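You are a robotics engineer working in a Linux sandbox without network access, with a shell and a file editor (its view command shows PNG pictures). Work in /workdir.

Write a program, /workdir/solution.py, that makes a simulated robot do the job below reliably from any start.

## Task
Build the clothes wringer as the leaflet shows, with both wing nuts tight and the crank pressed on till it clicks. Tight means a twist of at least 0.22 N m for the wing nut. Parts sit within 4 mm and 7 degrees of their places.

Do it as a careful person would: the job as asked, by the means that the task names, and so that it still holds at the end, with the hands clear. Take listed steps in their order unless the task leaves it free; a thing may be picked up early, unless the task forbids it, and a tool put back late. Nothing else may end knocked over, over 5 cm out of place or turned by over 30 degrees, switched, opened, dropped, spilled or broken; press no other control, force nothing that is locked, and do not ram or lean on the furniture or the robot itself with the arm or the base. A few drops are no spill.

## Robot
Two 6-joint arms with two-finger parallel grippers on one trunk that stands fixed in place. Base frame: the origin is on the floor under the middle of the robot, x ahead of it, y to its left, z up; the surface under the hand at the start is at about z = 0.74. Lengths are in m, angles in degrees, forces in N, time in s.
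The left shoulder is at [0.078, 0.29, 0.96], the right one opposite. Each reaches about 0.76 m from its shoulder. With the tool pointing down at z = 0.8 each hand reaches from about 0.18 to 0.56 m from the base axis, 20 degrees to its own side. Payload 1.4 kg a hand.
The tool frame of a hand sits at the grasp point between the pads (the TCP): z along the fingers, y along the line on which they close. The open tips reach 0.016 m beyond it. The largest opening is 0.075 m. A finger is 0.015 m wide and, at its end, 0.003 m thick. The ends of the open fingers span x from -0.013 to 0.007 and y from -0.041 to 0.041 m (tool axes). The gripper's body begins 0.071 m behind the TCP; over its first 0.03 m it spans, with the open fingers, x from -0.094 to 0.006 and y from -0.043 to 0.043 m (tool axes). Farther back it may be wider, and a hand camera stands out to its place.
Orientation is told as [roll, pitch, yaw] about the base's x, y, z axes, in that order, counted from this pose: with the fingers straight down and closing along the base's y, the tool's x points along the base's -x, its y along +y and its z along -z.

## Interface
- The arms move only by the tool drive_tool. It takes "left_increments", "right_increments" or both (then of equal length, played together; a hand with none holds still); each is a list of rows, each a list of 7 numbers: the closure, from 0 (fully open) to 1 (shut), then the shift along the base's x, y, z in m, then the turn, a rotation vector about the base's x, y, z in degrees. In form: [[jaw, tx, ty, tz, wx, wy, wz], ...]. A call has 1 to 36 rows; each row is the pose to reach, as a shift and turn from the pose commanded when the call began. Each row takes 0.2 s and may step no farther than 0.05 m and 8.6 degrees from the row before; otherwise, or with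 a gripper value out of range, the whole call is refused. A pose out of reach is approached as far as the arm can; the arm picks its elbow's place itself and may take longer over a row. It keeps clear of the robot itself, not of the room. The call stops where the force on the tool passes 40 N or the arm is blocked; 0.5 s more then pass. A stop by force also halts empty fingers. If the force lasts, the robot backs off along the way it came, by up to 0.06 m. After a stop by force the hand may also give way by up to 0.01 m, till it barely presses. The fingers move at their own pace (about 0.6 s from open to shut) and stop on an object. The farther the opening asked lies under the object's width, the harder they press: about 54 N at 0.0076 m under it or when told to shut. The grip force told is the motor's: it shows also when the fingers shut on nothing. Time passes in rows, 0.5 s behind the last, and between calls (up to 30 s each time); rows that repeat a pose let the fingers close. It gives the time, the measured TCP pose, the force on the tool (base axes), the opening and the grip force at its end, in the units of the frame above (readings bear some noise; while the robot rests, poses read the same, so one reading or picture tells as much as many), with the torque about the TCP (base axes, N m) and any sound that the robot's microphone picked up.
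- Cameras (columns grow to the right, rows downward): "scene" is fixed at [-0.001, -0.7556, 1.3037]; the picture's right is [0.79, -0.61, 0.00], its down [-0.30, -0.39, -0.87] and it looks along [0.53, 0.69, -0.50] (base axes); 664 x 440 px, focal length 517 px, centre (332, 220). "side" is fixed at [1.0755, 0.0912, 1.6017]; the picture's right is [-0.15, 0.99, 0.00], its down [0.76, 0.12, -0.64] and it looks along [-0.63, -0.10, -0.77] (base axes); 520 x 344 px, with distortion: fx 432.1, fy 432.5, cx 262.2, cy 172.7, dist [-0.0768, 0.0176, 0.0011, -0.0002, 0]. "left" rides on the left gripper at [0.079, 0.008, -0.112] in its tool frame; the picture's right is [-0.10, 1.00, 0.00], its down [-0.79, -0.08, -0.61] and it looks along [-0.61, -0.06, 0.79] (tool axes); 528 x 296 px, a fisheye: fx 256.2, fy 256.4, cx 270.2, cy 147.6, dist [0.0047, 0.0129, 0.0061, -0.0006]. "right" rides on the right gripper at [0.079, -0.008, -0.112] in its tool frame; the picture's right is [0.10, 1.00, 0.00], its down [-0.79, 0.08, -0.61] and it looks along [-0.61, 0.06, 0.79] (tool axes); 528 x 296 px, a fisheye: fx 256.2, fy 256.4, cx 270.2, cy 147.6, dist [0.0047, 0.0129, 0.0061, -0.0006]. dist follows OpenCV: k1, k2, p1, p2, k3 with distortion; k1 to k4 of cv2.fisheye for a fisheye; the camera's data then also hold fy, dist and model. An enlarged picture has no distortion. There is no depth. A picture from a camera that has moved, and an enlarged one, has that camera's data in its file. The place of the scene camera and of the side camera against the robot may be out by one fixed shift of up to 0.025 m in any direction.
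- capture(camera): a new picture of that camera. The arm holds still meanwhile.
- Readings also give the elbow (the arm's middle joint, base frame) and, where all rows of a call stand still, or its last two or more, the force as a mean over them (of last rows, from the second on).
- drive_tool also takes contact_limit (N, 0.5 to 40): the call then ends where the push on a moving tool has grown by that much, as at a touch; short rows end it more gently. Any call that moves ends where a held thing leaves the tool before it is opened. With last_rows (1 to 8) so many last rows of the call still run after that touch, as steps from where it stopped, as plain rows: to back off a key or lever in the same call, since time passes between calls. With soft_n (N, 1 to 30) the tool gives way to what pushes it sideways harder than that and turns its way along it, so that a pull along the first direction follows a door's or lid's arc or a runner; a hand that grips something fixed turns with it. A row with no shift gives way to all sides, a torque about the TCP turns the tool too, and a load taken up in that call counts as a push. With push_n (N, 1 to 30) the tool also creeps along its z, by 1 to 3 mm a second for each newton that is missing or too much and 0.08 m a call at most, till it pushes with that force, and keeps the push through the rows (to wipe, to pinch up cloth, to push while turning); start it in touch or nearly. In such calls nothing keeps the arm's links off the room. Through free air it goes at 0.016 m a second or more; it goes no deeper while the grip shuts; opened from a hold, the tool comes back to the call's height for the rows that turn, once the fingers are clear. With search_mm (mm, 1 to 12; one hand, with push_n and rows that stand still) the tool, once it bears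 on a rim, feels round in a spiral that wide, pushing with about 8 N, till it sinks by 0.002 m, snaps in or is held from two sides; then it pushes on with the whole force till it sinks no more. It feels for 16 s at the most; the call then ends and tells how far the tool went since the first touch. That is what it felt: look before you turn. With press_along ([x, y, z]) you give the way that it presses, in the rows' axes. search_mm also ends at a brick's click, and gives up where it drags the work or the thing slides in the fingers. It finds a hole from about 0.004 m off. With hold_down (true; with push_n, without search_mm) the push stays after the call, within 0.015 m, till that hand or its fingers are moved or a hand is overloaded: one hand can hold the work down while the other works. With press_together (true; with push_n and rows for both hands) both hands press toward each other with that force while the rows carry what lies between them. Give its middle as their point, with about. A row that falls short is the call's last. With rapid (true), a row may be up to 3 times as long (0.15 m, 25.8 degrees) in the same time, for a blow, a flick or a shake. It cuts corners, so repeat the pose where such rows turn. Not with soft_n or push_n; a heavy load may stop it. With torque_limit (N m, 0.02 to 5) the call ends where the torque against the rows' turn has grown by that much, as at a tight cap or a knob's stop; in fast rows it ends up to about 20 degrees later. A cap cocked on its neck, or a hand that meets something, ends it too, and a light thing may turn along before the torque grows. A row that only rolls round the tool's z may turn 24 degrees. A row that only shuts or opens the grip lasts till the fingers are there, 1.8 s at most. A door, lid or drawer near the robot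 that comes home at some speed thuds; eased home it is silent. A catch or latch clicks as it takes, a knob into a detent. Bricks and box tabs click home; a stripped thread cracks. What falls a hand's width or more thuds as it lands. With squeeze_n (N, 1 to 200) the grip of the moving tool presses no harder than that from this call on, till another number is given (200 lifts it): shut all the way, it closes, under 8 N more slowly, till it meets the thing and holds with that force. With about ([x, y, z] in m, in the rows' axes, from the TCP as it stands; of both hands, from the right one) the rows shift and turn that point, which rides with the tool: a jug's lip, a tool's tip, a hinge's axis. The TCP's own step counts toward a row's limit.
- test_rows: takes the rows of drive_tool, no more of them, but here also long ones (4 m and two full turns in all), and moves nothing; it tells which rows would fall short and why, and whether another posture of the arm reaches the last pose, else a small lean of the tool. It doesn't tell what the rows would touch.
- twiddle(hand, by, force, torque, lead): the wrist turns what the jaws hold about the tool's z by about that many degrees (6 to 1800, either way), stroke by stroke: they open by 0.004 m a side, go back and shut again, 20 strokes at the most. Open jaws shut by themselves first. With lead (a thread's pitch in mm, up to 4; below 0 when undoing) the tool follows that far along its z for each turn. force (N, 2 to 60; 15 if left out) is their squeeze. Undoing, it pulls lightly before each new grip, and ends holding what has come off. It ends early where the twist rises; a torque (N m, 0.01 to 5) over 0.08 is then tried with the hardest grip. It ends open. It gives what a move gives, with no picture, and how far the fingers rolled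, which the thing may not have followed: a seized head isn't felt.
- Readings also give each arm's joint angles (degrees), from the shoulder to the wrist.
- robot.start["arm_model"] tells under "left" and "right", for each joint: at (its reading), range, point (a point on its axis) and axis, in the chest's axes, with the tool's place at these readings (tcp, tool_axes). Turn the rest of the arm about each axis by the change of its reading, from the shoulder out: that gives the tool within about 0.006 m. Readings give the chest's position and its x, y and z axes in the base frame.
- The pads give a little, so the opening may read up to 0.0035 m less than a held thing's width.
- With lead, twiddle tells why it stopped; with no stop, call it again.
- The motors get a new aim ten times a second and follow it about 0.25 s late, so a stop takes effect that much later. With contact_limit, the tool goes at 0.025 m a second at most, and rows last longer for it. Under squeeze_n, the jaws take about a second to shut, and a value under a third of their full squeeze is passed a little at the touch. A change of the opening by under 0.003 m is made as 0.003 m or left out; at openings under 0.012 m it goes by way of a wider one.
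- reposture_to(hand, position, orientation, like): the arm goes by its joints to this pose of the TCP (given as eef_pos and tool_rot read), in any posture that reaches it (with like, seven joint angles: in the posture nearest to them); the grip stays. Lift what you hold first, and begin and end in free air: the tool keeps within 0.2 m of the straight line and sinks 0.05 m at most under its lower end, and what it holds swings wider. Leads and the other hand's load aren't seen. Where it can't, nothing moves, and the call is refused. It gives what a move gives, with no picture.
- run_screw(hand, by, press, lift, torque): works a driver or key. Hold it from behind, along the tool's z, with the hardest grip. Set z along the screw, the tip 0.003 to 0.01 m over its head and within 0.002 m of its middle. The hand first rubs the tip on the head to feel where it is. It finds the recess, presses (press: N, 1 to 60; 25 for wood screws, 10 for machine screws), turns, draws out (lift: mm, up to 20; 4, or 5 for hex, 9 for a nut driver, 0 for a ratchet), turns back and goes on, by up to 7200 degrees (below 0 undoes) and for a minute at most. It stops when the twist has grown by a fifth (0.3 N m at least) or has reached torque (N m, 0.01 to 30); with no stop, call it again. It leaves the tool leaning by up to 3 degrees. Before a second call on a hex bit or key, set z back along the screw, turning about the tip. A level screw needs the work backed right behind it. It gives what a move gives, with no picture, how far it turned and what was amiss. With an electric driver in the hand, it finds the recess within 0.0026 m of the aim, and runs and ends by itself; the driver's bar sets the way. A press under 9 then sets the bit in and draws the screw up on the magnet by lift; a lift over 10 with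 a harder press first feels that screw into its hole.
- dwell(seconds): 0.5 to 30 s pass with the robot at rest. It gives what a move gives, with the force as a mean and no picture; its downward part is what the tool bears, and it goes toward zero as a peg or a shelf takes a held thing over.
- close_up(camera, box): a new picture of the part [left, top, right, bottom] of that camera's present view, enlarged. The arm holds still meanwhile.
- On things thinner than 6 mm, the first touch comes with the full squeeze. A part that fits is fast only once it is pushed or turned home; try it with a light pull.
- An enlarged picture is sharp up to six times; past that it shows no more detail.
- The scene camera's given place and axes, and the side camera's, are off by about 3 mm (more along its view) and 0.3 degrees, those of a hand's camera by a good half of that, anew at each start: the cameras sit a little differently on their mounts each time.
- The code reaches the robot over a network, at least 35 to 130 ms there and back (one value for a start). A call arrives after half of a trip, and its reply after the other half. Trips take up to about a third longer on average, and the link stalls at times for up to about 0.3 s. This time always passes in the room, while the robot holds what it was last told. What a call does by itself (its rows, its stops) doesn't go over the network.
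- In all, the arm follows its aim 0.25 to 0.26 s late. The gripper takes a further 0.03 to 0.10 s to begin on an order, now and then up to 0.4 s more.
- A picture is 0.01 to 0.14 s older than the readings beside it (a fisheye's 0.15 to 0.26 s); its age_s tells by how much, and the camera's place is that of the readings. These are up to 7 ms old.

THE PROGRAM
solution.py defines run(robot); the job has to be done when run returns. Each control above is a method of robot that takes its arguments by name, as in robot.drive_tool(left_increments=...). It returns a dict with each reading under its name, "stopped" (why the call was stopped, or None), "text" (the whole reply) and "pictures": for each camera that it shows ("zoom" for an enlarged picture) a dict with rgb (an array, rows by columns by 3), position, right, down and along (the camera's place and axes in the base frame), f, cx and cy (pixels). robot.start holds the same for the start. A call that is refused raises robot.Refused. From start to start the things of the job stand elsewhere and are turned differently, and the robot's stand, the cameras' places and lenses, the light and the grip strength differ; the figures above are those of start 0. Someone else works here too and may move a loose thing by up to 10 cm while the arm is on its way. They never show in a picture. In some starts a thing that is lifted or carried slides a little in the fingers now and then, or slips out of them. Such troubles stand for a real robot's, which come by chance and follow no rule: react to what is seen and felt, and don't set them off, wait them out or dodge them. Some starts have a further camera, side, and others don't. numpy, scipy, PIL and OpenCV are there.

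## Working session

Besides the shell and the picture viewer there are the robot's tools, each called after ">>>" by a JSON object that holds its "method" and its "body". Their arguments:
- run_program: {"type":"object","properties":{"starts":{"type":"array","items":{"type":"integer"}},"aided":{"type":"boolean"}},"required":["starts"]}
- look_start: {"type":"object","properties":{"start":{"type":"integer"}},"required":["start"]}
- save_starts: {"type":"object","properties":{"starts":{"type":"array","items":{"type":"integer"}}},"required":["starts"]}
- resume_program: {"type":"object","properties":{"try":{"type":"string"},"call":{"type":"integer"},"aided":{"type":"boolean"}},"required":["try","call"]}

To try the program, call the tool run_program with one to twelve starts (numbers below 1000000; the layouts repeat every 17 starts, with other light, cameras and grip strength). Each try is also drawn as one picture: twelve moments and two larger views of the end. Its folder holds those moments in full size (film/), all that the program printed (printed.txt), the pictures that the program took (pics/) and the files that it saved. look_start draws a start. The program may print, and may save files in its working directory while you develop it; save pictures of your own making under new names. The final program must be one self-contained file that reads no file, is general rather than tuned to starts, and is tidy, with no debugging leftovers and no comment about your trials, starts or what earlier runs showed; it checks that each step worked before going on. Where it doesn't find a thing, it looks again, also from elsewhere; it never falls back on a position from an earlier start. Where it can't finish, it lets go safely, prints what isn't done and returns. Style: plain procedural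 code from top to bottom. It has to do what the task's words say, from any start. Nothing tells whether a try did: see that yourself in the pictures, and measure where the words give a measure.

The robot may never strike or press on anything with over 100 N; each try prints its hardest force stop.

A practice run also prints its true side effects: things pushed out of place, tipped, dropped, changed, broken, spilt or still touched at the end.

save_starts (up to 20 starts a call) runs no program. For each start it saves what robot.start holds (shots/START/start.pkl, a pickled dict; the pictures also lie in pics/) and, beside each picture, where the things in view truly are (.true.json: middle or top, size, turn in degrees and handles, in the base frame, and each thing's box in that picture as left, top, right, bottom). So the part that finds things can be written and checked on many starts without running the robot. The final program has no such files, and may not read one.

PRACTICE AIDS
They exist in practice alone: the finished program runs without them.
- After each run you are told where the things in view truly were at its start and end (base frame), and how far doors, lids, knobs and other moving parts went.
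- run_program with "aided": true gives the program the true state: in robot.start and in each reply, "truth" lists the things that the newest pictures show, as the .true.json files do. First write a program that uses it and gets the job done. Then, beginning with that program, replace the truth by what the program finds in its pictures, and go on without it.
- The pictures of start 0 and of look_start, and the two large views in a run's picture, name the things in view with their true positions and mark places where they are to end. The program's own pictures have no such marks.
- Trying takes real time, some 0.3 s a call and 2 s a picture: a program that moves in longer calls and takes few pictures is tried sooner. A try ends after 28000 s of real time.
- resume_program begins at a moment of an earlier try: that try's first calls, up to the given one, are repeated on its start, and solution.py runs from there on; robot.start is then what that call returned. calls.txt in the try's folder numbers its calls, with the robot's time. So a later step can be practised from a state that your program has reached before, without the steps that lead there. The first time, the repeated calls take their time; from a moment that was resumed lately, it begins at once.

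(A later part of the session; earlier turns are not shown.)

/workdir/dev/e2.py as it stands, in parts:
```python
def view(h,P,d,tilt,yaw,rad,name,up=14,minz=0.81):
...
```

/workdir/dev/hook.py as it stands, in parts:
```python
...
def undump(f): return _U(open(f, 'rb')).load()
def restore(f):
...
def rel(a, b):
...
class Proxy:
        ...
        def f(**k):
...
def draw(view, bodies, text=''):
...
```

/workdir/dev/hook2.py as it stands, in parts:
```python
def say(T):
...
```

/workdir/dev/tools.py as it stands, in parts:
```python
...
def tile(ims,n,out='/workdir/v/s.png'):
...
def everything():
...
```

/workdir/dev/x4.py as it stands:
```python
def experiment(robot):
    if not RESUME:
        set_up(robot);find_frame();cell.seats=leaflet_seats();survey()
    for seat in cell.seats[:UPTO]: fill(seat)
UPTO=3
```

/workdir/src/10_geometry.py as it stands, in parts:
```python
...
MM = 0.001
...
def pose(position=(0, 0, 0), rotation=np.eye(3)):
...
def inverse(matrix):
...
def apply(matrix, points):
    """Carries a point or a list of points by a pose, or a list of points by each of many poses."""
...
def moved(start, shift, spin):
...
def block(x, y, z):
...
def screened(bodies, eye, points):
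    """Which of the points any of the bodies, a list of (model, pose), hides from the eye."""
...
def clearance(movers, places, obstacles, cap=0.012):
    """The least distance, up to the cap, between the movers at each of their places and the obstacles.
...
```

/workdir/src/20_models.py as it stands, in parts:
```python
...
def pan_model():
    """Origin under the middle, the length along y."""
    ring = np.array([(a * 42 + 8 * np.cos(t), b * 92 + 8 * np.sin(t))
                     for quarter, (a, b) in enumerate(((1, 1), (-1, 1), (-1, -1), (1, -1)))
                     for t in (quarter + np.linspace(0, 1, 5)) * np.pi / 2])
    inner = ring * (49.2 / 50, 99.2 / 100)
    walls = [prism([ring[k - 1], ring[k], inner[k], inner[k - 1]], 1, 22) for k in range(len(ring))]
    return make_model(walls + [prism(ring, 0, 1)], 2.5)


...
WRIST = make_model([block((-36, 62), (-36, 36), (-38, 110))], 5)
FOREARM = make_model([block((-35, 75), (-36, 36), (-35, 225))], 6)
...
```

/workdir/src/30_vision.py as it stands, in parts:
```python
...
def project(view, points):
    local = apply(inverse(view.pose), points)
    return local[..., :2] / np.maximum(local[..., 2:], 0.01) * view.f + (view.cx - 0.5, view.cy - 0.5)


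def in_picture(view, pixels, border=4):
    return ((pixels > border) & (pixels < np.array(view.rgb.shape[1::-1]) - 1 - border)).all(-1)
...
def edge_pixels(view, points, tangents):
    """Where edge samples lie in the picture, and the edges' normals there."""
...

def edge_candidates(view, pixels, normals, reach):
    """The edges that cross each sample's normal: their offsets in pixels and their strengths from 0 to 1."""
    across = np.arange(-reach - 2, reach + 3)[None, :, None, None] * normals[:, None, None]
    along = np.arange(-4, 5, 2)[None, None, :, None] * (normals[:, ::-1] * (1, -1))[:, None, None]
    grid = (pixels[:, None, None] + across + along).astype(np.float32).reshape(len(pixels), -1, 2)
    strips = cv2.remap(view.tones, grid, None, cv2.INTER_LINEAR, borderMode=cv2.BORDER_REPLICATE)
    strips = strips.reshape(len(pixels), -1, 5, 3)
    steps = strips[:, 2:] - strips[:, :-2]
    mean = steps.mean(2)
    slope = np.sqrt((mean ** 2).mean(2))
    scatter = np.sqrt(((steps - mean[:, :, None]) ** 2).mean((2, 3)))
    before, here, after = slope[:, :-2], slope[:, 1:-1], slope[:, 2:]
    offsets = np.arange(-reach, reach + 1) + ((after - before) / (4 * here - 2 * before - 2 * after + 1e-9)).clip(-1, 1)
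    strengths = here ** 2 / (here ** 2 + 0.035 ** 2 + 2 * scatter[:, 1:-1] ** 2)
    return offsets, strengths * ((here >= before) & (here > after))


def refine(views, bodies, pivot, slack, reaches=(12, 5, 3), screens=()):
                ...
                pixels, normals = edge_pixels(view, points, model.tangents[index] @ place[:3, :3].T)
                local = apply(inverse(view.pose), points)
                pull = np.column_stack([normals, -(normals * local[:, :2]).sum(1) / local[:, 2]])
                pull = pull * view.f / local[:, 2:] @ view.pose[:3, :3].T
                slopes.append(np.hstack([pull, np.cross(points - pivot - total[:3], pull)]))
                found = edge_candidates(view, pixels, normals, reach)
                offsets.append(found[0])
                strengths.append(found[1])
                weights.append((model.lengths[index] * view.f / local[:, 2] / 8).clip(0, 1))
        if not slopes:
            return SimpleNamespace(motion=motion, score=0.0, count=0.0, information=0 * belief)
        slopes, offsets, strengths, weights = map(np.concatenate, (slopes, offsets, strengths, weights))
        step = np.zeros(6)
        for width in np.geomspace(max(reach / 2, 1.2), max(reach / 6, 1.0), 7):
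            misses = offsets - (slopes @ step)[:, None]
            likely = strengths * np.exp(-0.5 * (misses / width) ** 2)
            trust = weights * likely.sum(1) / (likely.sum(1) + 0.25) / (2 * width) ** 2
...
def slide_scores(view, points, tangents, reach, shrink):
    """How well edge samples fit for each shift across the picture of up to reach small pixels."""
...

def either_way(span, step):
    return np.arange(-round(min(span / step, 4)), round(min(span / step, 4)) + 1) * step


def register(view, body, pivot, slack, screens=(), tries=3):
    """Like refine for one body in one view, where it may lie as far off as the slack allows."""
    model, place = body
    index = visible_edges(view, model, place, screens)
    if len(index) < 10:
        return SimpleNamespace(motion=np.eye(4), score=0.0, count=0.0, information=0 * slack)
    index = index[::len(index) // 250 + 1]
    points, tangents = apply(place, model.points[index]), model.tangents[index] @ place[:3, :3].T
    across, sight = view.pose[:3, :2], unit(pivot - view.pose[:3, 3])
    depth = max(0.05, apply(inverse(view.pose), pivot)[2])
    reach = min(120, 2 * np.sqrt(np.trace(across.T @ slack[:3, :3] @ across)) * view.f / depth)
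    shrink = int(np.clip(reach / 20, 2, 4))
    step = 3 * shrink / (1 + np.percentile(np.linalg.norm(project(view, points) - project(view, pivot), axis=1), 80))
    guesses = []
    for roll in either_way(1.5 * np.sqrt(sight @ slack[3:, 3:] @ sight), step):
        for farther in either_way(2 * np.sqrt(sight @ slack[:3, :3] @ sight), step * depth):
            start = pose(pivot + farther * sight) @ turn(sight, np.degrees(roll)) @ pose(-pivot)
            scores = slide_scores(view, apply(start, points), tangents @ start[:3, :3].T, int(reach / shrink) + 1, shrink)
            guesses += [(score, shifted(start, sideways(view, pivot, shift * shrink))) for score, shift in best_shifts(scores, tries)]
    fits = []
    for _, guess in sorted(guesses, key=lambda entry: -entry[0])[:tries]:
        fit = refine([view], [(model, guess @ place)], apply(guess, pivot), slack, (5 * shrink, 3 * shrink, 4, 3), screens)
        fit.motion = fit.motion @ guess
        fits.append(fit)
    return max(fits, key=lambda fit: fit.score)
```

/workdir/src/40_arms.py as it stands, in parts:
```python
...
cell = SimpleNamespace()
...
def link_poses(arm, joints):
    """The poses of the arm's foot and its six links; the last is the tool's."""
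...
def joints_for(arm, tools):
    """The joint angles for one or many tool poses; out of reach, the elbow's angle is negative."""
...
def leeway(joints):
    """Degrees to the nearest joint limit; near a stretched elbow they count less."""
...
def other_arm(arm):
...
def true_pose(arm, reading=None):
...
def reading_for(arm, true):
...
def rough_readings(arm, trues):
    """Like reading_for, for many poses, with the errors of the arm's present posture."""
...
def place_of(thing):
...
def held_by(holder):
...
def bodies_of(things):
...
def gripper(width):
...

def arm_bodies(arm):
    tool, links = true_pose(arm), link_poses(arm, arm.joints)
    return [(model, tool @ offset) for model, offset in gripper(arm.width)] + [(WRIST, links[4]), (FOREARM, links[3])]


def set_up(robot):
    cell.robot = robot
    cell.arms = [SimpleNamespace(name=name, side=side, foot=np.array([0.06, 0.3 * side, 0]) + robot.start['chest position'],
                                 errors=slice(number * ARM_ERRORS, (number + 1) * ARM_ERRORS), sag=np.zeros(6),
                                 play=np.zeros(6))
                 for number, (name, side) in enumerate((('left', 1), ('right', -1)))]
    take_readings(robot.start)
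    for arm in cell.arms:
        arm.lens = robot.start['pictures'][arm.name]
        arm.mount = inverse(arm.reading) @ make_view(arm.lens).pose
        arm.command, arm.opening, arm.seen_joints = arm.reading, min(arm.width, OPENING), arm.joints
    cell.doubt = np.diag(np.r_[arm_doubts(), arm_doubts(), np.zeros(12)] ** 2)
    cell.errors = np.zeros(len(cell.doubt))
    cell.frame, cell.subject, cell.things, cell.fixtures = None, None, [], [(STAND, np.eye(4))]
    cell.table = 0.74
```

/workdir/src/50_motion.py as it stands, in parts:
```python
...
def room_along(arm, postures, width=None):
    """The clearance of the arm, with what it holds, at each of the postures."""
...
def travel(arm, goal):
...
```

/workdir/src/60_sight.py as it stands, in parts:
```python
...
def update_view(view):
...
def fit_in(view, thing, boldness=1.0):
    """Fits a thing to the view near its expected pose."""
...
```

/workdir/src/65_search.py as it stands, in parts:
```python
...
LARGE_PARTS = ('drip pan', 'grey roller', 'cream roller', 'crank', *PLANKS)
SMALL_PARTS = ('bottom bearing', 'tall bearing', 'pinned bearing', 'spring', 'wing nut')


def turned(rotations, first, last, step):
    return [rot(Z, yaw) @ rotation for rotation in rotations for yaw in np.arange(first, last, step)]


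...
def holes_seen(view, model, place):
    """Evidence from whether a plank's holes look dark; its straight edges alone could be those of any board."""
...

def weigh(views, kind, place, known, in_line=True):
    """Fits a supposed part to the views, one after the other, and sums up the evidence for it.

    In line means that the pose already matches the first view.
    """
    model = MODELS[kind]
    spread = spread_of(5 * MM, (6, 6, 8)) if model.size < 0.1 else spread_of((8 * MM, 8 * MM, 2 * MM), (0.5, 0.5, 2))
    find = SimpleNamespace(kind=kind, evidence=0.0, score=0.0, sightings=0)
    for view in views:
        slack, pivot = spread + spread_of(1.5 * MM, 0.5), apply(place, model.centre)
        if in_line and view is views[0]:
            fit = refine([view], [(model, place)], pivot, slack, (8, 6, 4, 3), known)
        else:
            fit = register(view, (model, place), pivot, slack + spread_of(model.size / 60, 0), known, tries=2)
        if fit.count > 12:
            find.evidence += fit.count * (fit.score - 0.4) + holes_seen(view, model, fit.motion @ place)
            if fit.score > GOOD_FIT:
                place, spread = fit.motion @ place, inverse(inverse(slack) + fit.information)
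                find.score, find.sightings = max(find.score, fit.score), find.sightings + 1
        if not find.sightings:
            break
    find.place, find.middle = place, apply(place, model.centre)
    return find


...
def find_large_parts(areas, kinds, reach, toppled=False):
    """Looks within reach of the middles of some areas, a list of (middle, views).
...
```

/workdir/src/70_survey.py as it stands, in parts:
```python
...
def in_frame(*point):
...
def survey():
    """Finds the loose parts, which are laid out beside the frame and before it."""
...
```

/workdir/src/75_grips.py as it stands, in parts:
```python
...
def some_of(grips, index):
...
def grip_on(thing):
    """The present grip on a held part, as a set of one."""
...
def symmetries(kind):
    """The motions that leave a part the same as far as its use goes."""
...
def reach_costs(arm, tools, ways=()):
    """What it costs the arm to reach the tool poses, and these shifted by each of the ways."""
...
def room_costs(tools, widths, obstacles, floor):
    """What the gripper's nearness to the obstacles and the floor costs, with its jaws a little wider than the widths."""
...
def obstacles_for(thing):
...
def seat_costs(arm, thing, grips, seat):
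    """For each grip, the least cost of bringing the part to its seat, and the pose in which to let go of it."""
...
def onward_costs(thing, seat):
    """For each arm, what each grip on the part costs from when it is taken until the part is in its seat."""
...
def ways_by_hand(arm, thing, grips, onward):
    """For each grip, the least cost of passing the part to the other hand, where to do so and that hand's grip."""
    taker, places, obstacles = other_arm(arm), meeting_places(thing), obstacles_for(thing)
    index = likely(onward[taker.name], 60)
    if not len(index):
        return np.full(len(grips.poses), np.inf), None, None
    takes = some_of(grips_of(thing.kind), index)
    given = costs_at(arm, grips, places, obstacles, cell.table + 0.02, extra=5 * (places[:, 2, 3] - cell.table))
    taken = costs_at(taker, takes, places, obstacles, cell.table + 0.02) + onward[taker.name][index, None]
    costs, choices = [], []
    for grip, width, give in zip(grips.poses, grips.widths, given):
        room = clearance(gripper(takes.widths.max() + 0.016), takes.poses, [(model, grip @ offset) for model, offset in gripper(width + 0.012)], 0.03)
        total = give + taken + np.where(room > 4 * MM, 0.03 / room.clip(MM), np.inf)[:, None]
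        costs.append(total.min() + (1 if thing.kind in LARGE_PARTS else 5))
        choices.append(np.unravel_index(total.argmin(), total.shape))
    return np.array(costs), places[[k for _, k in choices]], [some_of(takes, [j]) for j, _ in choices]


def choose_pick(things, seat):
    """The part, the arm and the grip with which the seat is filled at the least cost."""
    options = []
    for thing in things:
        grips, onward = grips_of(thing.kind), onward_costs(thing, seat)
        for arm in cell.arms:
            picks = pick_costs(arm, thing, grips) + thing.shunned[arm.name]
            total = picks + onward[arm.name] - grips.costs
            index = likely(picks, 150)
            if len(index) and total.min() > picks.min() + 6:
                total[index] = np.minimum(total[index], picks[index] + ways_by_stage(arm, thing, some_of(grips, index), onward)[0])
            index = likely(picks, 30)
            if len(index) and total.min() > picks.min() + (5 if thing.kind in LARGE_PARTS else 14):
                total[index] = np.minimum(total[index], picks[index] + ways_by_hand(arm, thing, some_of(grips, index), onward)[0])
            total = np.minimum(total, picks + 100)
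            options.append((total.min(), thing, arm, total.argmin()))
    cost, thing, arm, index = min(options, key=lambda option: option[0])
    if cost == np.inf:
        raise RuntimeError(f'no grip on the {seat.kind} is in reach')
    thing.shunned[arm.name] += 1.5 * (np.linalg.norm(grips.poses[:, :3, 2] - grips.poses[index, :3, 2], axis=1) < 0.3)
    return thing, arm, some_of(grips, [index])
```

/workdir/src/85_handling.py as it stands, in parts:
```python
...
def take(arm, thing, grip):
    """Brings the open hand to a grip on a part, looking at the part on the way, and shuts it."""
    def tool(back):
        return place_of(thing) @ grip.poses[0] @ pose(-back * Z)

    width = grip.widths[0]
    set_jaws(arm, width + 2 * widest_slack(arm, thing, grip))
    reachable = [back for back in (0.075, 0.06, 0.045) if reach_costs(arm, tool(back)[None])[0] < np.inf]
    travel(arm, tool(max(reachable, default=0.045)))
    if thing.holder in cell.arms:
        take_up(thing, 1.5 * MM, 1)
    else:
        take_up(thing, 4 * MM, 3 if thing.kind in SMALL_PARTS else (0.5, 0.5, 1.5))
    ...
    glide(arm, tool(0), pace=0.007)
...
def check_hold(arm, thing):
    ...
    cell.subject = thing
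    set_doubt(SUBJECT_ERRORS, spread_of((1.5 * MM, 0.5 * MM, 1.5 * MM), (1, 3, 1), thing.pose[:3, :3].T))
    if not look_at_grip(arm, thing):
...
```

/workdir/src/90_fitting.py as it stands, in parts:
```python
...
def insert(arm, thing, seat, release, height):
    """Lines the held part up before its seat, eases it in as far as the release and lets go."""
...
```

```bash
cd /workdir && cat dev/t12.py; ls runs/010_start2/st runs/011_start0/st | head -60 | tr '\n' ' '; cat dev/x3.py
```

```text
import sys;sys.path.insert(0,'/workdir/dev')
from tools import *
g=everything();globals().update(g)
s=sys.argv[1];f=f'/tmp/det{s}.pkl'
if not os.path.exists(f):
    V=restore(f'runs/010_start{s}/survey.pkl')['views']
    for v in V: update_view(v)
    find_large_parts([V[k] for k in (1,4,2,5)],['parts board'],in_frame(-.165,0,0),.06)
    for k,side in((0,1),(3,-1)): find_large_parts(V[k:k+2],LARGE_PARTS,in_frame(-.07,.32*side,0),.17)
    find_small_parts([V[k] for k in (1,4,2,5)],SMALL_PARTS);dump(dict(cell=vars(cell)),f)
restore(f);print('lacks',[k for k in SMALL_PARTS+LARGE_PARTS if lacking(k)])
for seat in leaflet_seats():
    t=time.time();th,arm,grip=choose_pick([t for t in held_by(None) if t.kind==seat.kind],seat);txt=f'{seat.kind[:8]} {arm.name[0]} w{grip.widths[0]*1e3:.0f} {say(th.pose@grip.poses[0])} p{pick_costs(arm,th,grip)[0]:.1f} '
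    for k in range(3):
        th.holder,th.pose,th.width=arm,inverse(grip.poses[0]),grip.widths[0]
        (d,),(rel_,)=seat_costs(arm,th,grip_on(th),seat)
        if d>6:
            on=onward_costs(th,seat);(st,),S=ways_by_stage(arm,th,grip_on(th),on);(pa,),M,K=ways_by_hand(arm,th,grip_on(th),on)
            if pa<min(d-2,st): txt+=f'PASS({pa:.1f}) ';arm,grip=other_arm(arm),K[0];continue
            if st<d-2:
                txt+=f'STAGE({st:.1f}) ';th.holder,th.pose=None,S[0];th.shunned={'left':0,'right':0};th,arm,grip=choose_pick([th],seat);continue
        txt+=f'-> {arm.name[0]} w{th.width*1e3:.0f} {d:.1f} h{rel_[2]*1e3:.0f} {say(rel_[0]@inverse(th.pose))}';break
    th.holder,th.pose=cell.frame,seat.place;print(txt,f'{time.time()-t:.0f}s')
runs/010_start2/st: 0005.pkl 0007.pkl 0009.pkl 0012.pkl 0014.pkl 0016.pkl 0019.pkl 0021.pkl 0023.pkl 0026.pkl 0028.pkl 0030.pkl  runs/011_start0/st: 0005.pkl 0007.pkl 0009.pkl 0012.pkl 0014.pkl 0016.pkl 0019.pkl 0021.pkl 0023.pkl 0025.pkl 0028.pkl 0030.pkl 0032.pkl 0034.pkl 0037.pkl 0039.pkl 0042.pkl 0045.pkl 0048.pkl 0050.pkl 0053.pkl 0055.pkl 0058.pkl 0060.pkl 0064.pkl 0066.pkl 0071.pkl 0073.pkl 0076.pkl 0078.pkl 0081.pkl 0083.pkl 0087.pkl 0090.pkl ck0078.pkl def experiment(robot):
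    set_up(robot);find_frame();log('frame',mm(cell.frame.pose[:3,3]),difference(cell.frame.pose,np.eye(4))[1])
    views=[]
    for arm in cell.arms:
        for p,d,r,leans,b in(((-.09,.32,.02),.47,.25,(35,45,25),10),((-.17,.12,.02),.3,.115,(20,30,10),30),((-.17,-.0,.02),.3,.115,(30,20,40),50)):
            P=in_frame(p[0],p[1]*arm.side,p[2])
            ok=look_from(arm,P,d,directions(leans,180-arm.side*(b+np.array([0,-20,20,-40,40]))));log('look',ok,arm.joints)
            v=snap(arm,P,r);observe(v,cell.frame);views.append(v)
        park(arm)
    dump(dict(cell=vars(cell),views=views),'survey.pkl')
```

```bash
cd /workdir && cat > dev/t14.py <<'E'
import sys;sys.path.insert(0,'/workdir/dev')
from tools import *
g=everything();globals().update(g)
for s in (2,6,7,8,9,15):
    V=restore(f'runs/010_start{s}/survey.pkl')['views']
    for v in V: update_view(v)
    things=undump(f'/tmp/det{s}.pkl')['cell']['things']
    print('==',s)
    for t in things:
        if t.kind in LARGE_PARTS+('parts board',):
            pts={'drip pan':block((-30,0,30),(-70,0,70),(1,)),'crank':block((0,),(-25,-35,-45),(-55.5,))}.get(t.kind,block((-8,0,8),(-90,-45,0,45,90),(t.model.centre[2]*2e3,)))*MM
            out=[]
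            for v in V:
                P=apply(t.pose,pts);px=project(v,P);ok=in_picture(v,px)&~screened(v.screens+bodies_of(o for o in things if o is not t),v.pose[:3,3],P)
                if ok.mean()>.5:
                    c=np.median([v.tones[round(r),round(c)] for c,r in px[ok]],axis=0);out.append(f'{v.arm.name[0]} L{c.mean():.2f} rg{c[0]-c[1]:+.2f} gb{c[1]-c[2]:+.2f}')
            print(f'{t.kind:13}',' | '.join(out))
E
python3 dev/t14.py
```

```text
== 2
parts board   l L5.08 rg+0.13 gb+0.31 | r L5.31 rg+0.10 gb+0.25 | r L5.26 rg+0.10 gb+0.30
grey roller   l L5.18 rg-0.03 gb-0.02
drip pan      l L5.30 rg+0.12 gb+0.21
cream roller  l L5.49 rg+0.01 gb+0.04
crank         l L4.72 rg-0.03 gb+0.03 | l L4.83 rg-0.03 gb+0.03
bridge        r L5.26 rg+0.28 gb+0.09
feed board    r L5.39 rg+0.09 gb+0.19
== 6
parts board   l L5.25 rg+0.08 gb+0.22 | l L5.13 rg+0.09 gb+0.23 | r L5.37 rg+0.11 gb+0.26 | r L5.09 rg+0.17 gb+0.35
grey roller   l L5.16 rg-0.04 gb-0.01
drip pan      l L5.23 rg+0.05 gb+0.11
cream roller  l L5.37 rg+0.00 gb+0.03
crank         l L5.20 rg+0.06 gb+0.14 | l L5.17 rg+0.09 gb+0.23
bridge        r L5.42 rg+0.16 gb+0.04
feed board    r L5.45 rg+0.08 gb+0.13Traceback (most recent call last):
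  File "/workdir/dev/t14.py", line 7, in <module>
    things=undump(f'/tmp/det{s}.pkl')['cell']['things']
           ~~~~~~^^^^^^^^^^^^^^^^^^^^
  File "/workdir/dev/hook.py", line 19, in undump
    def undump(f): return _U(open(f, 'rb')).load()
                             ~~~~^^^^^^^^^
FileNotFoundError: [Errno 2] No such file or directory: '/tmp/det7.pkl'
```

```bash
cd /workdir && rm /tmp/det*.pkl; python3 - <<'E'
p='dev/t12.py';s=open(p).read()
s=s.replace("find_large_parts([V[k] for k in (1,4,2,5)],['parts board'],in_frame(-.165,0,0),.06)","find_large_parts([(in_frame(-.165,0,0),[V[k] for k in (1,4,2,5)])],['parts board'],.06)")
s=s.replace("for k,side in((0,1),(3,-1)): find_large_parts(V[k:k+2],LARGE_PARTS,in_frame(-.07,.32*side,0),.17)","find_large_parts([(in_frame(-.07,.32*side,0),V[k:k+2]) for k,side in((0,1),(3,-1))],LARGE_PARTS,.17)")
s=s.replace("restore(f);print","if len(sys.argv)>2: sys.exit()\nrestore(f);print")
open(p,'w').write(s)
E
(for s in 2 6 7; do python3 dev/t12.py $s x; done) & (for s in 8 9 15; do python3 dev/t12.py $s x; done); wait; python3 dev/t14.py
```

```text
== 2
parts board   l L5.08 rg+0.13 gb+0.31 | r L5.31 rg+0.10 gb+0.25 | r L5.26 rg+0.10 gb+0.30
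drip pan      r L5.54 rg-0.02 gb+0.02
grey roller   l L5.18 rg-0.03 gb-0.02
crank         r L5.07 rg+0.46 gb+0.13
cream roller  l L5.49 rg+0.01 gb+0.04
bridge        r L5.26 rg+0.28 gb+0.09
feed board    l L5.33 rg+0.11 gb+0.21
feed board    r L5.39 rg+0.09 gb+0.19
== 6
parts board   l L5.25 rg+0.08 gb+0.22 | l L5.13 rg+0.09 gb+0.23 | r L5.37 rg+0.11 gb+0.26 | r L5.09 rg+0.17 gb+0.35
drip pan      r L5.48 rg+0.01 gb+0.02
grey roller   l L5.16 rg-0.04 gb-0.01
crank         r L4.99 rg+0.59 gb+0.12
cream roller  l L5.37 rg+0.00 gb+0.03
bridge        r L5.42 rg+0.16 gb+0.04
feed board    r L5.45 rg+0.08 gb+0.13
feed board    l L5.35 rg+0.03 gb+0.06
== 7
parts board   l L4.80 rg+0.23 gb+0.41 | r L5.15 rg+0.15 gb+0.36 | r L5.08 rg+0.17 gb+0.33
drip pan      r L5.63 rg+0.00 gb+0.00
grey roller   l L5.09 rg-0.01 gb+0.06
crank         r L5.18 rg+0.51 gb+0.13
cream roller  l L5.47 rg+0.04 gb+0.11
bridge        r L5.35 rg+0.33 gb+0.12
feed board    r L5.45 rg+0.13 gb+0.29
feed board    l L5.26 rg+0.16 gb+0.33
== 8
parts board   l L4.67 rg+0.17 gb+0.31 | l L4.93 rg+0.15 gb+0.25 | r L5.14 rg+0.14 gb+0.24 | r L4.96 rg+0.15 gb+0.29
drip pan      r L5.57 rg-0.01 gb-0.00
grey roller   l L5.14 rg-0.09 gb-0.04
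crank         r L5.05 rg+0.54 gb+0.07
cream roller  l L5.57 rg-0.00 gb+0.04
bridge        r L5.32 rg+0.26 gb-0.02
feed board    r L5.41 rg+0.10 gb+0.11
feed board    l L5.30 rg+0.13 gb+0.29
== 9
parts board   l L5.27 rg+0.15 gb+0.33 | l L5.24 rg+0.16 gb+0.34 | l L5.08 rg+0.17 gb+0.35 | r L5.23 rg+0.09 gb+0.24 | r L5.25 rg+0.11 gb+0.28
drip pan      r L5.50 rg-0.00 gb+0.01
grey roller   l L5.20 rg+0.01 gb+0.03
crank         r L5.03 rg+0.49 gb+0.14
cream roller  l L5.51 rg+0.06 gb+0.09
bridge        r L5.24 rg+0.27 gb+0.09
feed board    r L5.36 rg+0.09 gb+0.17
feed board    l L5.40 rg+0.15 gb+0.22
== 15
parts board   l L4.99 rg+0.16 gb+0.33 | l L5.11 rg+0.11 gb+0.28 | r L5.11 rg+0.17 gb+0.32
drip pan      r L5.56 rg+0.03 gb+0.02
grey roller   l L5.18 rg-0.05 gb+0.00
crank         r L4.92 rg+0.66 gb+0.14
cream roller  l L5.48 rg+0.00 gb+0.06
bridge        r L5.15 rg+0.45 gb+0.08
feed board    r L5.30 rg+0.16 gb+0.30
feed board    l L5.26 rg+0.12 gb+0.28
```

```bash
cd /workdir && python3 - <<'E'
p='src/65_search.py';s=open(p).read()
s=s.replace('''def weigh(views''','''def tint_seen(view, kind, place, known):
    """Evidence from a large part's colour: how much lighter, redder and yellower than a plain grey it is."""
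    line = block((0,), (-25, -35, -45), (-55.5,)) if kind == 'crank' else block((0,), range(-80, 81, 20), (5,))
    points = apply(place, line * MM)
    pixels = project(view, points)
    pixels = pixels[in_picture(view, pixels) & ~screened(known + view.screens, view.pose[:3, 3], points)]
    if kind not in TINTS or not len(pixels):
        return 0.0
    red, green, blue = np.median([view.tones[round(row), round(column)] for column, row in pixels], axis=0)
    return np.clip(np.dot(TINTS[kind], (green - 5.3, red - green, green - blue, 1)), -50, 50)


def weigh(views''')
s=s.replace('''            find.evidence += fit.count * (fit.score - 0.4) + holes_seen(view, model, fit.motion @ place)
''','''            find.evidence += (fit.count * (fit.score - 0.4) + holes_seen(view, model, fit.motion @ place)
                              + tint_seen(view, kind, fit.motion @ place, known))
''')
s=s.replace('''

def turned(''','''TINTS = {'drip pan': (0, -150, -250, 35), 'grey roller': (-100, -150, -200, 20), 'cream roller': (100, -150, -200, 25),
         'crank': (0, 250, 0, -75), 'bridge': (0, 250, -250, -5), 'feed board': (0, -250, 250, 5)}


def turned(''',1).replace("'wing nut')\n\nTINTS","'wing nut')\nTINTS")
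open(p,'w').write(s)
E
sed -n 1,14p src/65_search.py; python3 dev/t13.py 011; python3 dev/build.py x4.py
```

```text
# ---------------------------------------------------------------- finding things on the table

UPRIGHT = np.eye(3)
BOARD = 8 * MM
PLANKS = ('bridge', 'feed board')
LARGE_PARTS = ('drip pan', 'grey roller', 'cream roller', 'crank', *PLANKS)
SMALL_PARTS = ('bottom bearing', 'tall bearing', 'pinned bearing', 'spring', 'wing nut')
TINTS = {'drip pan': (0, -150, -250, 35), 'grey roller': (-100, -150, -200, 20), 'cream roller': (100, -150, -200, 25),
         'crank': (0, 250, 0, -75), 'bridge': (0, 250, -250, -5), 'feed board': (0, -250, 250, 5)}


def turned(rotations, first, last, step):
parts 261 0.78 4 [-168, 0, 3] | parts 163 0.63 4 [-167, 42, 2] | parts 37 0.58 2 [-17, 22, 5]

drip  237 0.87 2 [-4, -239, 17] | grey  150 0.71 2 [-61, 218, 26] | crank 146 0.73 2 [-178, -238, 17] | cream 143 0.70 2 [-57, 298, 30] | grey  132 0.66 2 [-37, 219, 33] | crank 120 0.56 2 [-209, -294, 19] | cream 112 0.70 2 [-46, 218, 25] | cream 83 0.51 2 [-126, 298, 29] | crank 76 0.52 1 [-120, -372, 18] | cream 68 0.54 2 [-7, 217, 23] | cream 56 0.55 2 [-128, 220, 32] | cream 53 0.46 1 [-34, -313, 29] | drip  35 0.51 1 [4, -342, 20] | grey  34 0.68 2 [-48, 299, 27]
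bridg 296 0.81 2 [-19, -363, 23] | feed  262 0.89 2 [-61, -431, 24] | feed  210 0.77 2 [-62, 376, 23] | feed  135 0.79 2 [-121, -431, 23] | feed  79 0.63 2 [-144, 377, 26] | feed  56 0.71 2 [-89, 377, 22] | feed  48 0.62 2 [-121, 376, 23] | feed  36 0.71 2 [-7, -432, 20] | feed  9 0.59 2 [-100, 438, 22]
['bottom bearing', 'tall bearing', 'pinned bearing', 'spring', 'wing nut']
```

>>> {"method": "run_program", "body": {"starts": [0]}}

```text
start 0: the program ran to its end; ended at 122 s after 53 calls; force stops 0; side effects: wr pan is still touched; picture: runs/012_start0/film.png
truly, at the start (base frame, m): wringer frame middle [0.555, 0.01, 0.843], turned -90.0 degrees; drip pan middle [0.555, -0.227, 0.759], turned 0.0 degrees; bottom bearing middle [0.428, 0.01, 0.758], turned 2.0 degrees; tall bearing middle [0.423, 0.156, 0.77], turned -90.0 degrees; pinned bearing middle [0.423, 0.098, 0.764], turned -90.0 degrees; coil spring middle [0.357, 0.084, 0.763], turned -55.0 degrees; feed board middle [0.495, 0.385, 0.761], turned 0.0 degrees; bottom bearing middle [0.334, 0.04, 0.758], turned -77.0 degrees; tall bearing middle [0.401, -0.138, 0.77], turned -56.0 degrees; pinned bearing middle [0.423, -0.078, 0.764], turned -90.0 degrees; coil spring middle [0.321, -0.039, 0.755], turned 87.0 degrees; feed board middle [0.495, -0.418, 0.761], turned 0.0 degrees; grey roller middle [0.493, 0.226, 0.77], turned -90.0 degrees; cream roller middle [0.495, 0.306, 0.77], turned -90.0 degrees; red bridge middle [0.537, -0.35, 0.762], turned -1.0 degrees; wing nut middle [0.36, 0.151, 0.756], turned -177.0 degrees
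truly, at the end (base frame, m): wringer frame middle [0.555, 0.01, 0.843], turned -90.0 degrees; drip pan middle [0.378, -0.103, 0.887], turned 60.0 degrees; bottom bearing middle [0.428, 0.01, 0.758], turned 2.0 degrees; tall bearing middle [0.423, 0.156, 0.77], turned -90.0 degrees; pinned bearing middle [0.423, 0.098, 0.764], turned -90.0 degrees; coil spring middle [0.357, 0.084, 0.763], turned -55.0 degrees; feed board middle [0.495, 0.385, 0.761], turned 0.0 degrees; bottom bearing middle [0.334, 0.04, 0.758], turned -77.0 degrees; tall bearing middle [0.401, -0.138, 0.77], turned -56.0 degrees; pinned bearing middle [0.423, -0.078, 0.764], turned -90.0 degrees; coil spring middle [0.321, -0.039, 0.755], turned 87.0 degrees; feed board middle [0.495, -0.418, 0.761], turned 0.0 degrees; grey roller middle [0.493, 0.226, 0.77], turned -90.0 degrees; cream roller middle [0.495, 0.306, 0.77], turned -90.0 degrees; red bridge middle [0.537, -0.35, 0.762], turned -1.0 degrees; wing nut middle [0.36, 0.151, 0.756], turned -177.0 degrees
```

```bash
cd /workdir && cat $(ls -d runs/* | tail -1)/out.txt | tail -n +18
```

```text
[43 106s]  fit r drip pan 0.85 n334 [-1.5 -1.5 -0. ] [-0.5 -0.3  0.1]
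[45 108s]  fit r drip pan 0.79 n366 [ 0.7 -1.8  1.2] [-0.5 -0.1 -0.2]
[48 113s]  took 2.5 [ 0.   1.6 -4.4] [0.3 0.  0. ]
[50 114s]  fit r drip pan 0.77 n316 [ 1.   0.9 -3.8] [-2.2  0.2  0.1]
[50 114s] PASS [ 386.7 -103.9  882. ] [-57.99  15.54 140.  ] tilt43 yaw-30
[52 120s]  fit r drip pan 0.75 n316 [ 0.7  0.1 -0.6] [-0.  -0.6  0.1]
[52 120s] TAKE l drip pan [-179.8 -112.4  146.2] w1 tilt47 yaw-57 [-49.6  40.   13. ]
Traceback (most recent call last):
  File "solution.py", line 1953, in run
    globals().get('experiment', _run)(robot)
    ~~~~~~~~~~~~~~~~~~~~~~~~~~~~~~~~~^^^^^^^
  File "solution.py", line 1974, in experiment
    for seat in cell.seats[:UPTO]: fill(seat)
                                   ~~~~^^^^^^
  File "solution.py", line 1930, in g
    r = f(*a, **k)
  File "solution.py", line 1871, in fill
    carry_on(held[0], seat)
    ~~~~~~~~^^^^^^^^^^^^^^^
  File "solution.py", line 1784, in carry_on
    return pass_on(arm, thing, meeting[0], takes[0])
  File "solution.py", line 1930, in g
    r = f(*a, **k)
  File "solution.py", line 1769, in pass_on
    take(taker, thing, grip)
    ~~~~^^^^^^^^^^^^^^^^^^^^
  File "solution.py", line 1930, in g
    r = f(*a, **k)
  File "solution.py", line 1706, in take
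    travel(arm, tool(max(reachable, default=0.045)))
    ~~~~~~^^^^^^^^^^^^^^^^^^^^^^^^^^^^^^^^^^^^^^^^^^
  File "solution.py", line 888, in travel
    raise RuntimeError(f'no clear way for the {arm.name} arm')
RuntimeError: no clear way for the left arm
[53 122s] END wall 155 cpu 70
```

```bash
cd /workdir && sed -n 12,18p runs/012_start0/out.txt; cat > /tmp/d.py <<'E'
import sys;sys.path.insert(0,'/workdir/dev')
from tools import *
g=everything();globals().update(g)
restore('runs/012_start0/st/0050.pkl')
seat=cell.seats[0];arm=cell.arms[1];th=held_by(arm)[0]
print(seat_costs(arm,th,grip_on(th),seat)[0])
for pl,c,h in seat.releases:
  for sy in symmetries(th.kind):
    T=cell.frame.pose@pl@sy@inverse(th.pose)
    print(round(c,1),say(T),joints_for(arm,rough_readings(arm,T)),room_costs(T[None],np.array([th.width]),obstacles_for(th),cell.table))
on=onward_costs(th,seat);print({k:np.sort(v)[:3] for k,v in on.items()})
restore('runs/012_start0/st/0052.pkl')
seat=cell.seats[0];arm=cell.arms[1];th=held_by(arm)[0];L=cell.arms[0]
(pa,),M,K=ways_by_hand(arm,th,grip_on(th),on);print(pa)
for back in (.075,.06,.045,0):
    T=place_of(th)@K[0].poses[0]@pose(-back*Z);j=joints_for(L,reading_for(L,T));print(j,leeway(j),room_along(L,[j],.02))
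E
python3 /tmp/d.py; python3 dev/ov.py last 4 .75 43-52
```

```text
[34 54s]  fit r frame 0.82 n225 [-1.1  0.2  2.3] [-0.1 -0.2 -0.1]
[37 91s]  fit l frame 0.73 n105 [-0.5  1.3  0.9] [-0.1 -0.3 -0. ]
[39 94s]  fit l frame 0.72 n148 [3.  1.2 0.5] [-0.1  0.3 -0.1]
[39 94s] survey lacks []
[39 94s] == CK survey wall 129 cpu 67
[40 101s] TAKE r drip pan [  -1.  -237.    18.7] w1 tilt1 yaw126 [49.6 40.  13. ]
[43 106s]  fit r drip pan 0.85 n334 [-1.5 -1.5 -0. ] [-0.5 -0.3  0.1]
[inf]
0.0 tilt0 yaw91 [ 30.55 104.42 -39.76 113.35  -0.5  122.66] [inf]
0.0 tilt0 yaw-90 [ 34.35  90.2  -11.73 103.48   0.64 -53.54] [inf]
0.7 tilt10 yaw3 [ 32.19  93.51 -20.44  96.4   -5.76 123.74] [inf]
0.7 tilt10 yaw-1 [ 36.32  72.3   24.31  77.2   -5.13 -51.78] [inf]
1.3 tilt20 yaw2 [ 34.1   83.63  -2.02  79.49 -11.45 124.21] [inf]
1.3 tilt20 yaw-0 [ 38.46  60.42  49.76  55.76 -11.4  -50.73] [inf]
2.0 tilt30 yaw1 [ 36.24  61.77  42.57  48.46 -17.51 123.95] [inf]
2.0 tilt30 yaw-0 [ 40.7   54.28  65.58  38.35 -18.07 -50.53] [inf]
{'left': array([4.91, 4.91, 4.96]), 'right': array([7.78, 7.78,  inf])}
12.635322389139722
[ -45.57   12.76   96.48   22.77  -11.39 -102.56] 15.441255197682182 [-0.01]
[ -45.91   15.73   95.14   21.08  -11.14 -102.8 ] 15.19898605880664 [-0.02]
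[ -46.24   18.73   93.62   19.56  -10.91 -103.03] 14.96993134069696 [-0.02]
[ -47.11   27.84   87.9    16.03  -10.28 -103.65] 14.352304072521946 [0.01]
```

View /workdir/v/s.png

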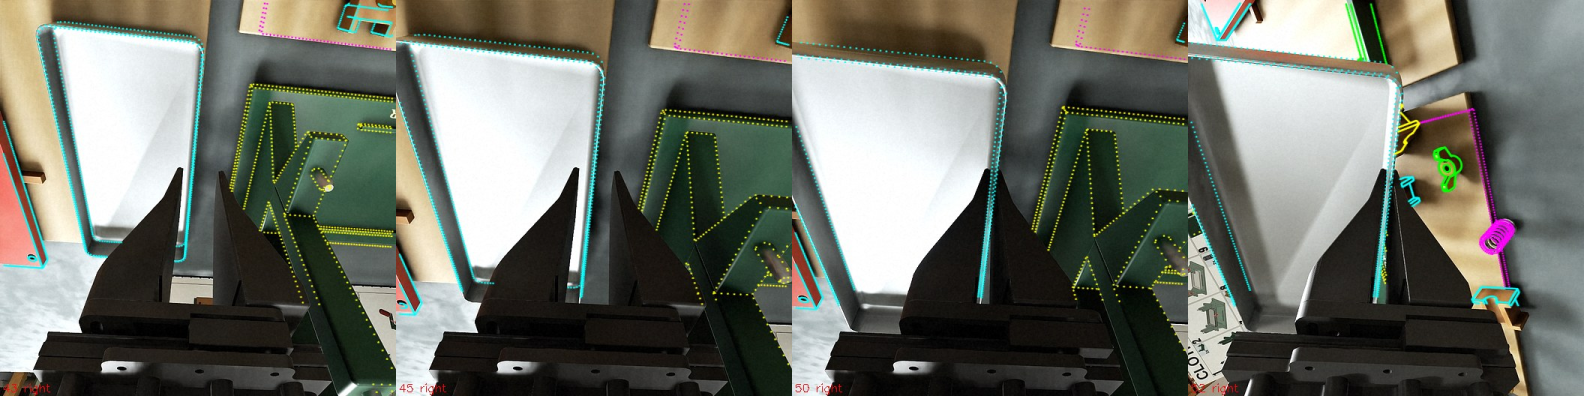

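```bash
cd /workdir && python3 - <<'E'
p='src/30_vision.py';s=open(p).read()
s=s.replace('''def edge_candidates(''','''def edge_slopes(view, points, normals, pivot):
    """How many pixels edge samples move along their normals for a shift of the pivot and a turn about it."""
    local = apply(inverse(view.pose), points)
    pull = np.column_stack([normals, -(normals * local[:, :2]).sum(1) / local[:, 2]])
    pull = pull * view.f / local[:, 2:] @ view.pose[:3, :3].T
    return np.hstack([pull, np.cross(points - pivot, pull)])


def edge_candidates(''')
s=s.replace('''                local = apply(inverse(view.pose), points)
                pull = np.column_stack([normals, -(normals * local[:, :2]).sum(1) / local[:, 2]])
                pull = pull * view.f / local[:, 2:] @ view.pose[:3, :3].T
                slopes.append(np.hstack([pull, np.cross(points - pivot - total[:3], pull)]))
''','''                slopes.append(edge_slopes(view, points, normals, pivot + total[:3]))
''').replace("view.f / local[:, 2] / 8).clip(0, 1))","view.f / apply(inverse(view.pose), points)[:, 2] / 8).clip(0, 1))")
a=s.index("    step = 3 * shrink / (1 +");b=s.index("            scores = slide_scores(view, apply(start")
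s=s[:a]+'''    others = np.column_stack([np.r_[sight, 0, 0, 0], np.eye(6)[:, 3:]])
    others = others @ np.linalg.cholesky(others.T @ slack @ others)
    normals = edge_pixels(view, points, tangents)[1]
    warps = edge_slopes(view, points, normals, pivot) @ others
    _, sizes, modes = np.linalg.svd(warps - normals @ np.linalg.lstsq(normals, warps, rcond=0.05)[0], full_matrices=False)
    steps = 1.5 * shrink * np.sqrt(len(points)) / sizes
    guesses = []
    for first in either_way(1.8, steps[0]):
        for second in either_way(1.5, steps[1]):
            twist = others @ (first * modes[0] + second * modes[1])
            start = moved(pose(pivot), twist[:3], np.degrees(twist[3:])) @ pose(-pivot)
'''+s[b:]
s=s.replace('''def either_way(span, step):
    return np.arange(-round(min(span / step, 4)), round(min(span / step, 4)) + 1) * step
''','''def either_way(span, step):
    count = round(min(span / step, 4))
    return np.linspace(-span, span, 2 * count + 1) if count else [0]
''')
s=s.replace('''    """Like refine for one body in one view, where it may lie as far off as the slack allows."""''','''    """Like refine for one body in one view, where it may lie as far off as the slack allows.

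    It tries out shifts across the picture together with the two other motions that warp the body's image most.
    """''')
open(p,'w').write(s)
p='src/20_models.py';s=open(p).read()
s=s.replace("inner = ring * (49.2 / 50, 99.2 / 100)","inner = ring * (48 / 50, 98 / 100)")
open(p,'w').write(s)
p='src/85_handling.py';s=open(p).read()
s=s.replace("(1, 3, 1), thing.pose","(1, 4, 1), thing.pose")
open(p,'w').write(s)
E
cat > /tmp/d.py <<'E'
import sys;sys.path.insert(0,'/workdir/dev')
from tools import *
g=everything();globals().update(g)
ims=[]
for n in (43,45,50,52):
    v=restore('runs/012_start0/st/%04d.pkl'%n)['views'][0]
    th=cell.subject
    t=time.time();f=fit_in(v,th,1);print(f.score,rel(f.motion@pose(f.pivot),pose(f.pivot)),time.time()-t)
    ims.append(draw(v,[(th.model,f.motion@place_of(th))]))
tile(ims,4)
E
python3 /tmp/d.py
```

```text
0.7592634282991148 [-4.2 -0.9  4.5] [ 0.1  0.5 -0.1] 0.24100041389465332
0.7182770519613257 [ 0.9 -3.4  1.2] [-0.3  0.3 -0.5] 0.1896672248840332
0.711737229653477 [ 0.9  0.6 -2.4] [-1.8  0.5 -0.4] 0.1749708652496338
0.6932694401479685 [ 0.7  0.  -0.1] [1.3 1.6 0.3] 0.18453693389892578
```

View /workdir/v/s.png

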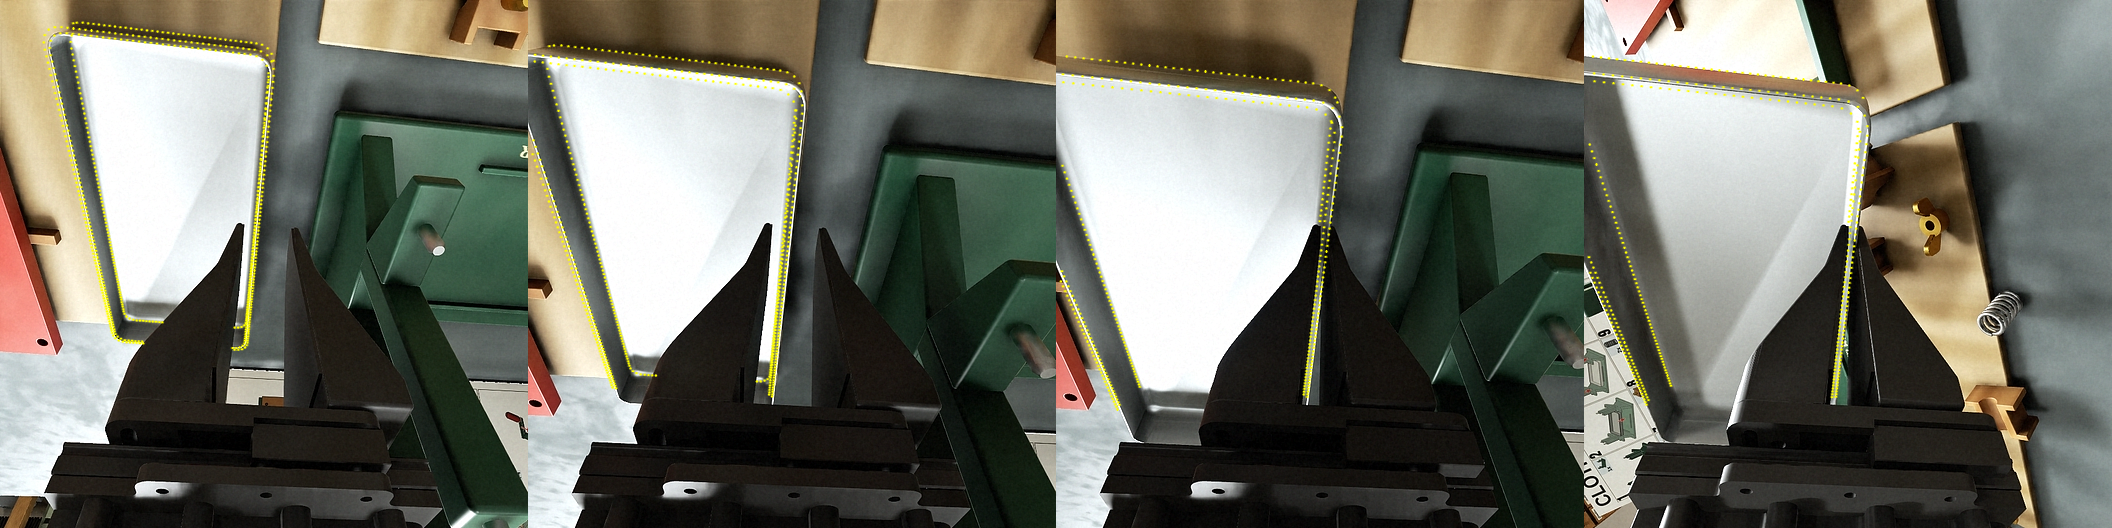

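```bash
cd /workdir && sed -i 's|inner = ring \* (48 / 50, 98 / 100)|inner = ring * (49.2 / 50, 99.2 / 100)|' src/20_models.py && python3 /tmp/d.py && python3 - <<'E'
p='src/40_arms.py';s=open(p).read()
a=s.index('def arm_bodies');b=s.index('def set_up')
s=s[:a]+'''def arm_bodies(arm, tool=None, width=None):
    """The gripper, the wrist and the forearm, as they are or as they would be at a true pose."""
    links = link_poses(arm, arm.joints if tool is None else joints_for(arm, rough_readings(arm, tool)))
    tool, width = (true_pose(arm), arm.width) if tool is None else (tool, width)
    return [(model, tool @ offset) for model, offset in gripper(width)] + [(WRIST, links[4]), (FOREARM, links[3])]


'''+s[b:]
open(p,'w').write(s)
p='src/75_grips.py';s=open(p).read()
a=s.index("    costs, choices = [], []\n");b=s.index("def choose_pick")
s=s[:a]+'''    costs, choices = [], []
    for grip, width, give in zip(grips.poses, grips.widths, given):
        giver = [(model, grip @ pose(-back * Z) @ offset) for model, offset in gripper(width + 0.012) for back in (0, 0.035)]
        room = np.min([clearance(gripper(takes.widths.max() + 0.016), takes.poses @ pose(-back * Z), giver, 0.03)
                       for back in (0, 0.025, 0.05)], axis=0)
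        total = give + taken + np.where(room > 5 * MM, 0.03 / room.clip(MM), np.inf)[:, None]
        for _ in range(8):
            j, k = np.unravel_index(total.argmin(), total.shape)
            if total[j, k] == np.inf or arms_pass(arm, places[k] @ grip, places[k] @ takes.poses[j]):
                break
            total[np.linalg.norm(takes.poses[:, :3, :3] - takes.poses[j, :3, :3], axis=(1, 2)) < 0.5, k] = np.inf
        else:
            total[j, k] = np.inf
        costs.append(total[j, k] + (1 if thing.kind in LARGE_PARTS else 5))
        choices.append((j, k))
    return np.array(costs), places[[k for _, k in choices]], [some_of(takes, [j]) for j, _ in choices]


def arms_pass(arm, tool, other_tool):
    """Whether the wrists and forearms stay clear while the other hand comes along its axis to its pose."""
    ours = arm_bodies(arm, tool, 0.03)
    for back in (0, 0.05):
        theirs = arm_bodies(other_arm(arm), other_tool @ pose(-back * Z), 0.03)
        if min(clearance(a[4:], np.eye(4)[None], b, 0.02)[0] for a, b in ((ours, theirs), (theirs, ours))) < 0.015:
            return False
    return True


'''+s[b:]
open(p,'w').write(s)
p='src/85_handling.py';s=open(p).read()
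s=s.replace('''    reachable = [back for back in (0.075, 0.06, 0.045) if reach_costs(arm, tool(back)[None])[0] < np.inf]
    travel(arm, tool(max(reachable, default=0.045)))
''','''    for back in (0.075, 0.06, 0.045):
        postures = joints_for(arm, rough_readings(arm, np.array([tool(back), tool(back - 0.015)])))
        if leeway(postures).min() > 2 and room_along(arm, postures).min() > 5 * MM:
            break
    travel(arm, tool(back))
''')
open(p,'w').write(s)
E
python3 dev/build.py x4.py 012:39
```

```text
0.8532974437265891 [-1.5 -1.5 -0. ] [-0.5 -0.3  0.1] 0.22954559326171875
0.7931255290495609 [ 0.7 -1.8  1.2] [-0.5 -0.1 -0.2] 0.19065046310424805
0.7656792675604516 [ 1.   0.9 -3.8] [-2.2  0.2  0.1] 0.18193268775939941
0.7519496672044503 [ 0.7  0.1 -0.6] [-0.  -0.6  0.1] 0.18436503410339355
/workdir/runs/012_start0/st/ck0039.pkl
```

>>> {"method": "resume_program", "body": {"try": "012_start0", "call": 39}}

```text
start 0: the program ran to its end; ended at 111 s after 11 calls; force stops 0; side effects: wr pan is still touched; picture: runs/013_start0/film.png
truly, at the start (base frame, m): wringer frame middle [0.555, 0.01, 0.843], turned -90.0 degrees; drip pan middle [0.555, -0.227, 0.759], turned 0.0 degrees; bottom bearing middle [0.428, 0.01, 0.758], turned 2.0 degrees; tall bearing middle [0.423, 0.156, 0.77], turned -90.0 degrees; pinned bearing middle [0.423, 0.098, 0.764], turned -90.0 degrees; coil spring middle [0.357, 0.084, 0.763], turned -55.0 degrees; feed board middle [0.495, 0.385, 0.761], turned 0.0 degrees; bottom bearing middle [0.334, 0.04, 0.758], turned -77.0 degrees; tall bearing middle [0.401, -0.138, 0.77], turned -56.0 degrees; pinned bearing middle [0.423, -0.078, 0.764], turned -90.0 degrees; coil spring middle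 [0.321, -0.039, 0.755], turned 87.0 degrees; feed board middle [0.495, -0.418, 0.761], turned 0.0 degrees; grey roller middle [0.493, 0.226, 0.77], turned -90.0 degrees; cream roller middle [0.495, 0.306, 0.77], turned -90.0 degrees; red bridge middle [0.537, -0.35, 0.762], turned -1.0 degrees; wing nut middle [0.36, 0.151, 0.756], turned -177.0 degrees
truly, at the end (base frame, m): wringer frame middle [0.555, 0.01, 0.843], turned -90.0 degrees; drip pan middle [0.554, -0.23, 0.793], turned 0.0 degrees; bottom bearing middle [0.428, 0.01, 0.758], turned 2.0 degrees; tall bearing middle [0.423, 0.156, 0.77], turned -90.0 degrees; pinned bearing middle [0.423, 0.098, 0.764], turned -90.0 degrees; coil spring middle [0.357, 0.084, 0.763], turned -55.0 degrees; feed board middle [0.495, 0.385, 0.761], turned 0.0 degrees; bottom bearing middle [0.334, 0.04, 0.758], turned -77.0 degrees; tall bearing middle [0.401, -0.138, 0.77], turned -56.0 degrees; pinned bearing middle [0.423, -0.078, 0.764], turned -90.0 degrees; coil spring middle [0.321, -0.039, 0.755], turned 87.0 degrees; feed board middle [0.495, -0.418, 0.761], turned 0.0 degrees; grey roller middle [0.493, 0.226, 0.77], turned -90.0 degrees; cream roller middle [0.495, 0.306, 0.77], turned -90.0 degrees; red bridge middle [0.537, -0.35, 0.762], turned -1.0 degrees; wing nut middle [0.36, 0.151, 0.756], turned -177.0 degrees
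```

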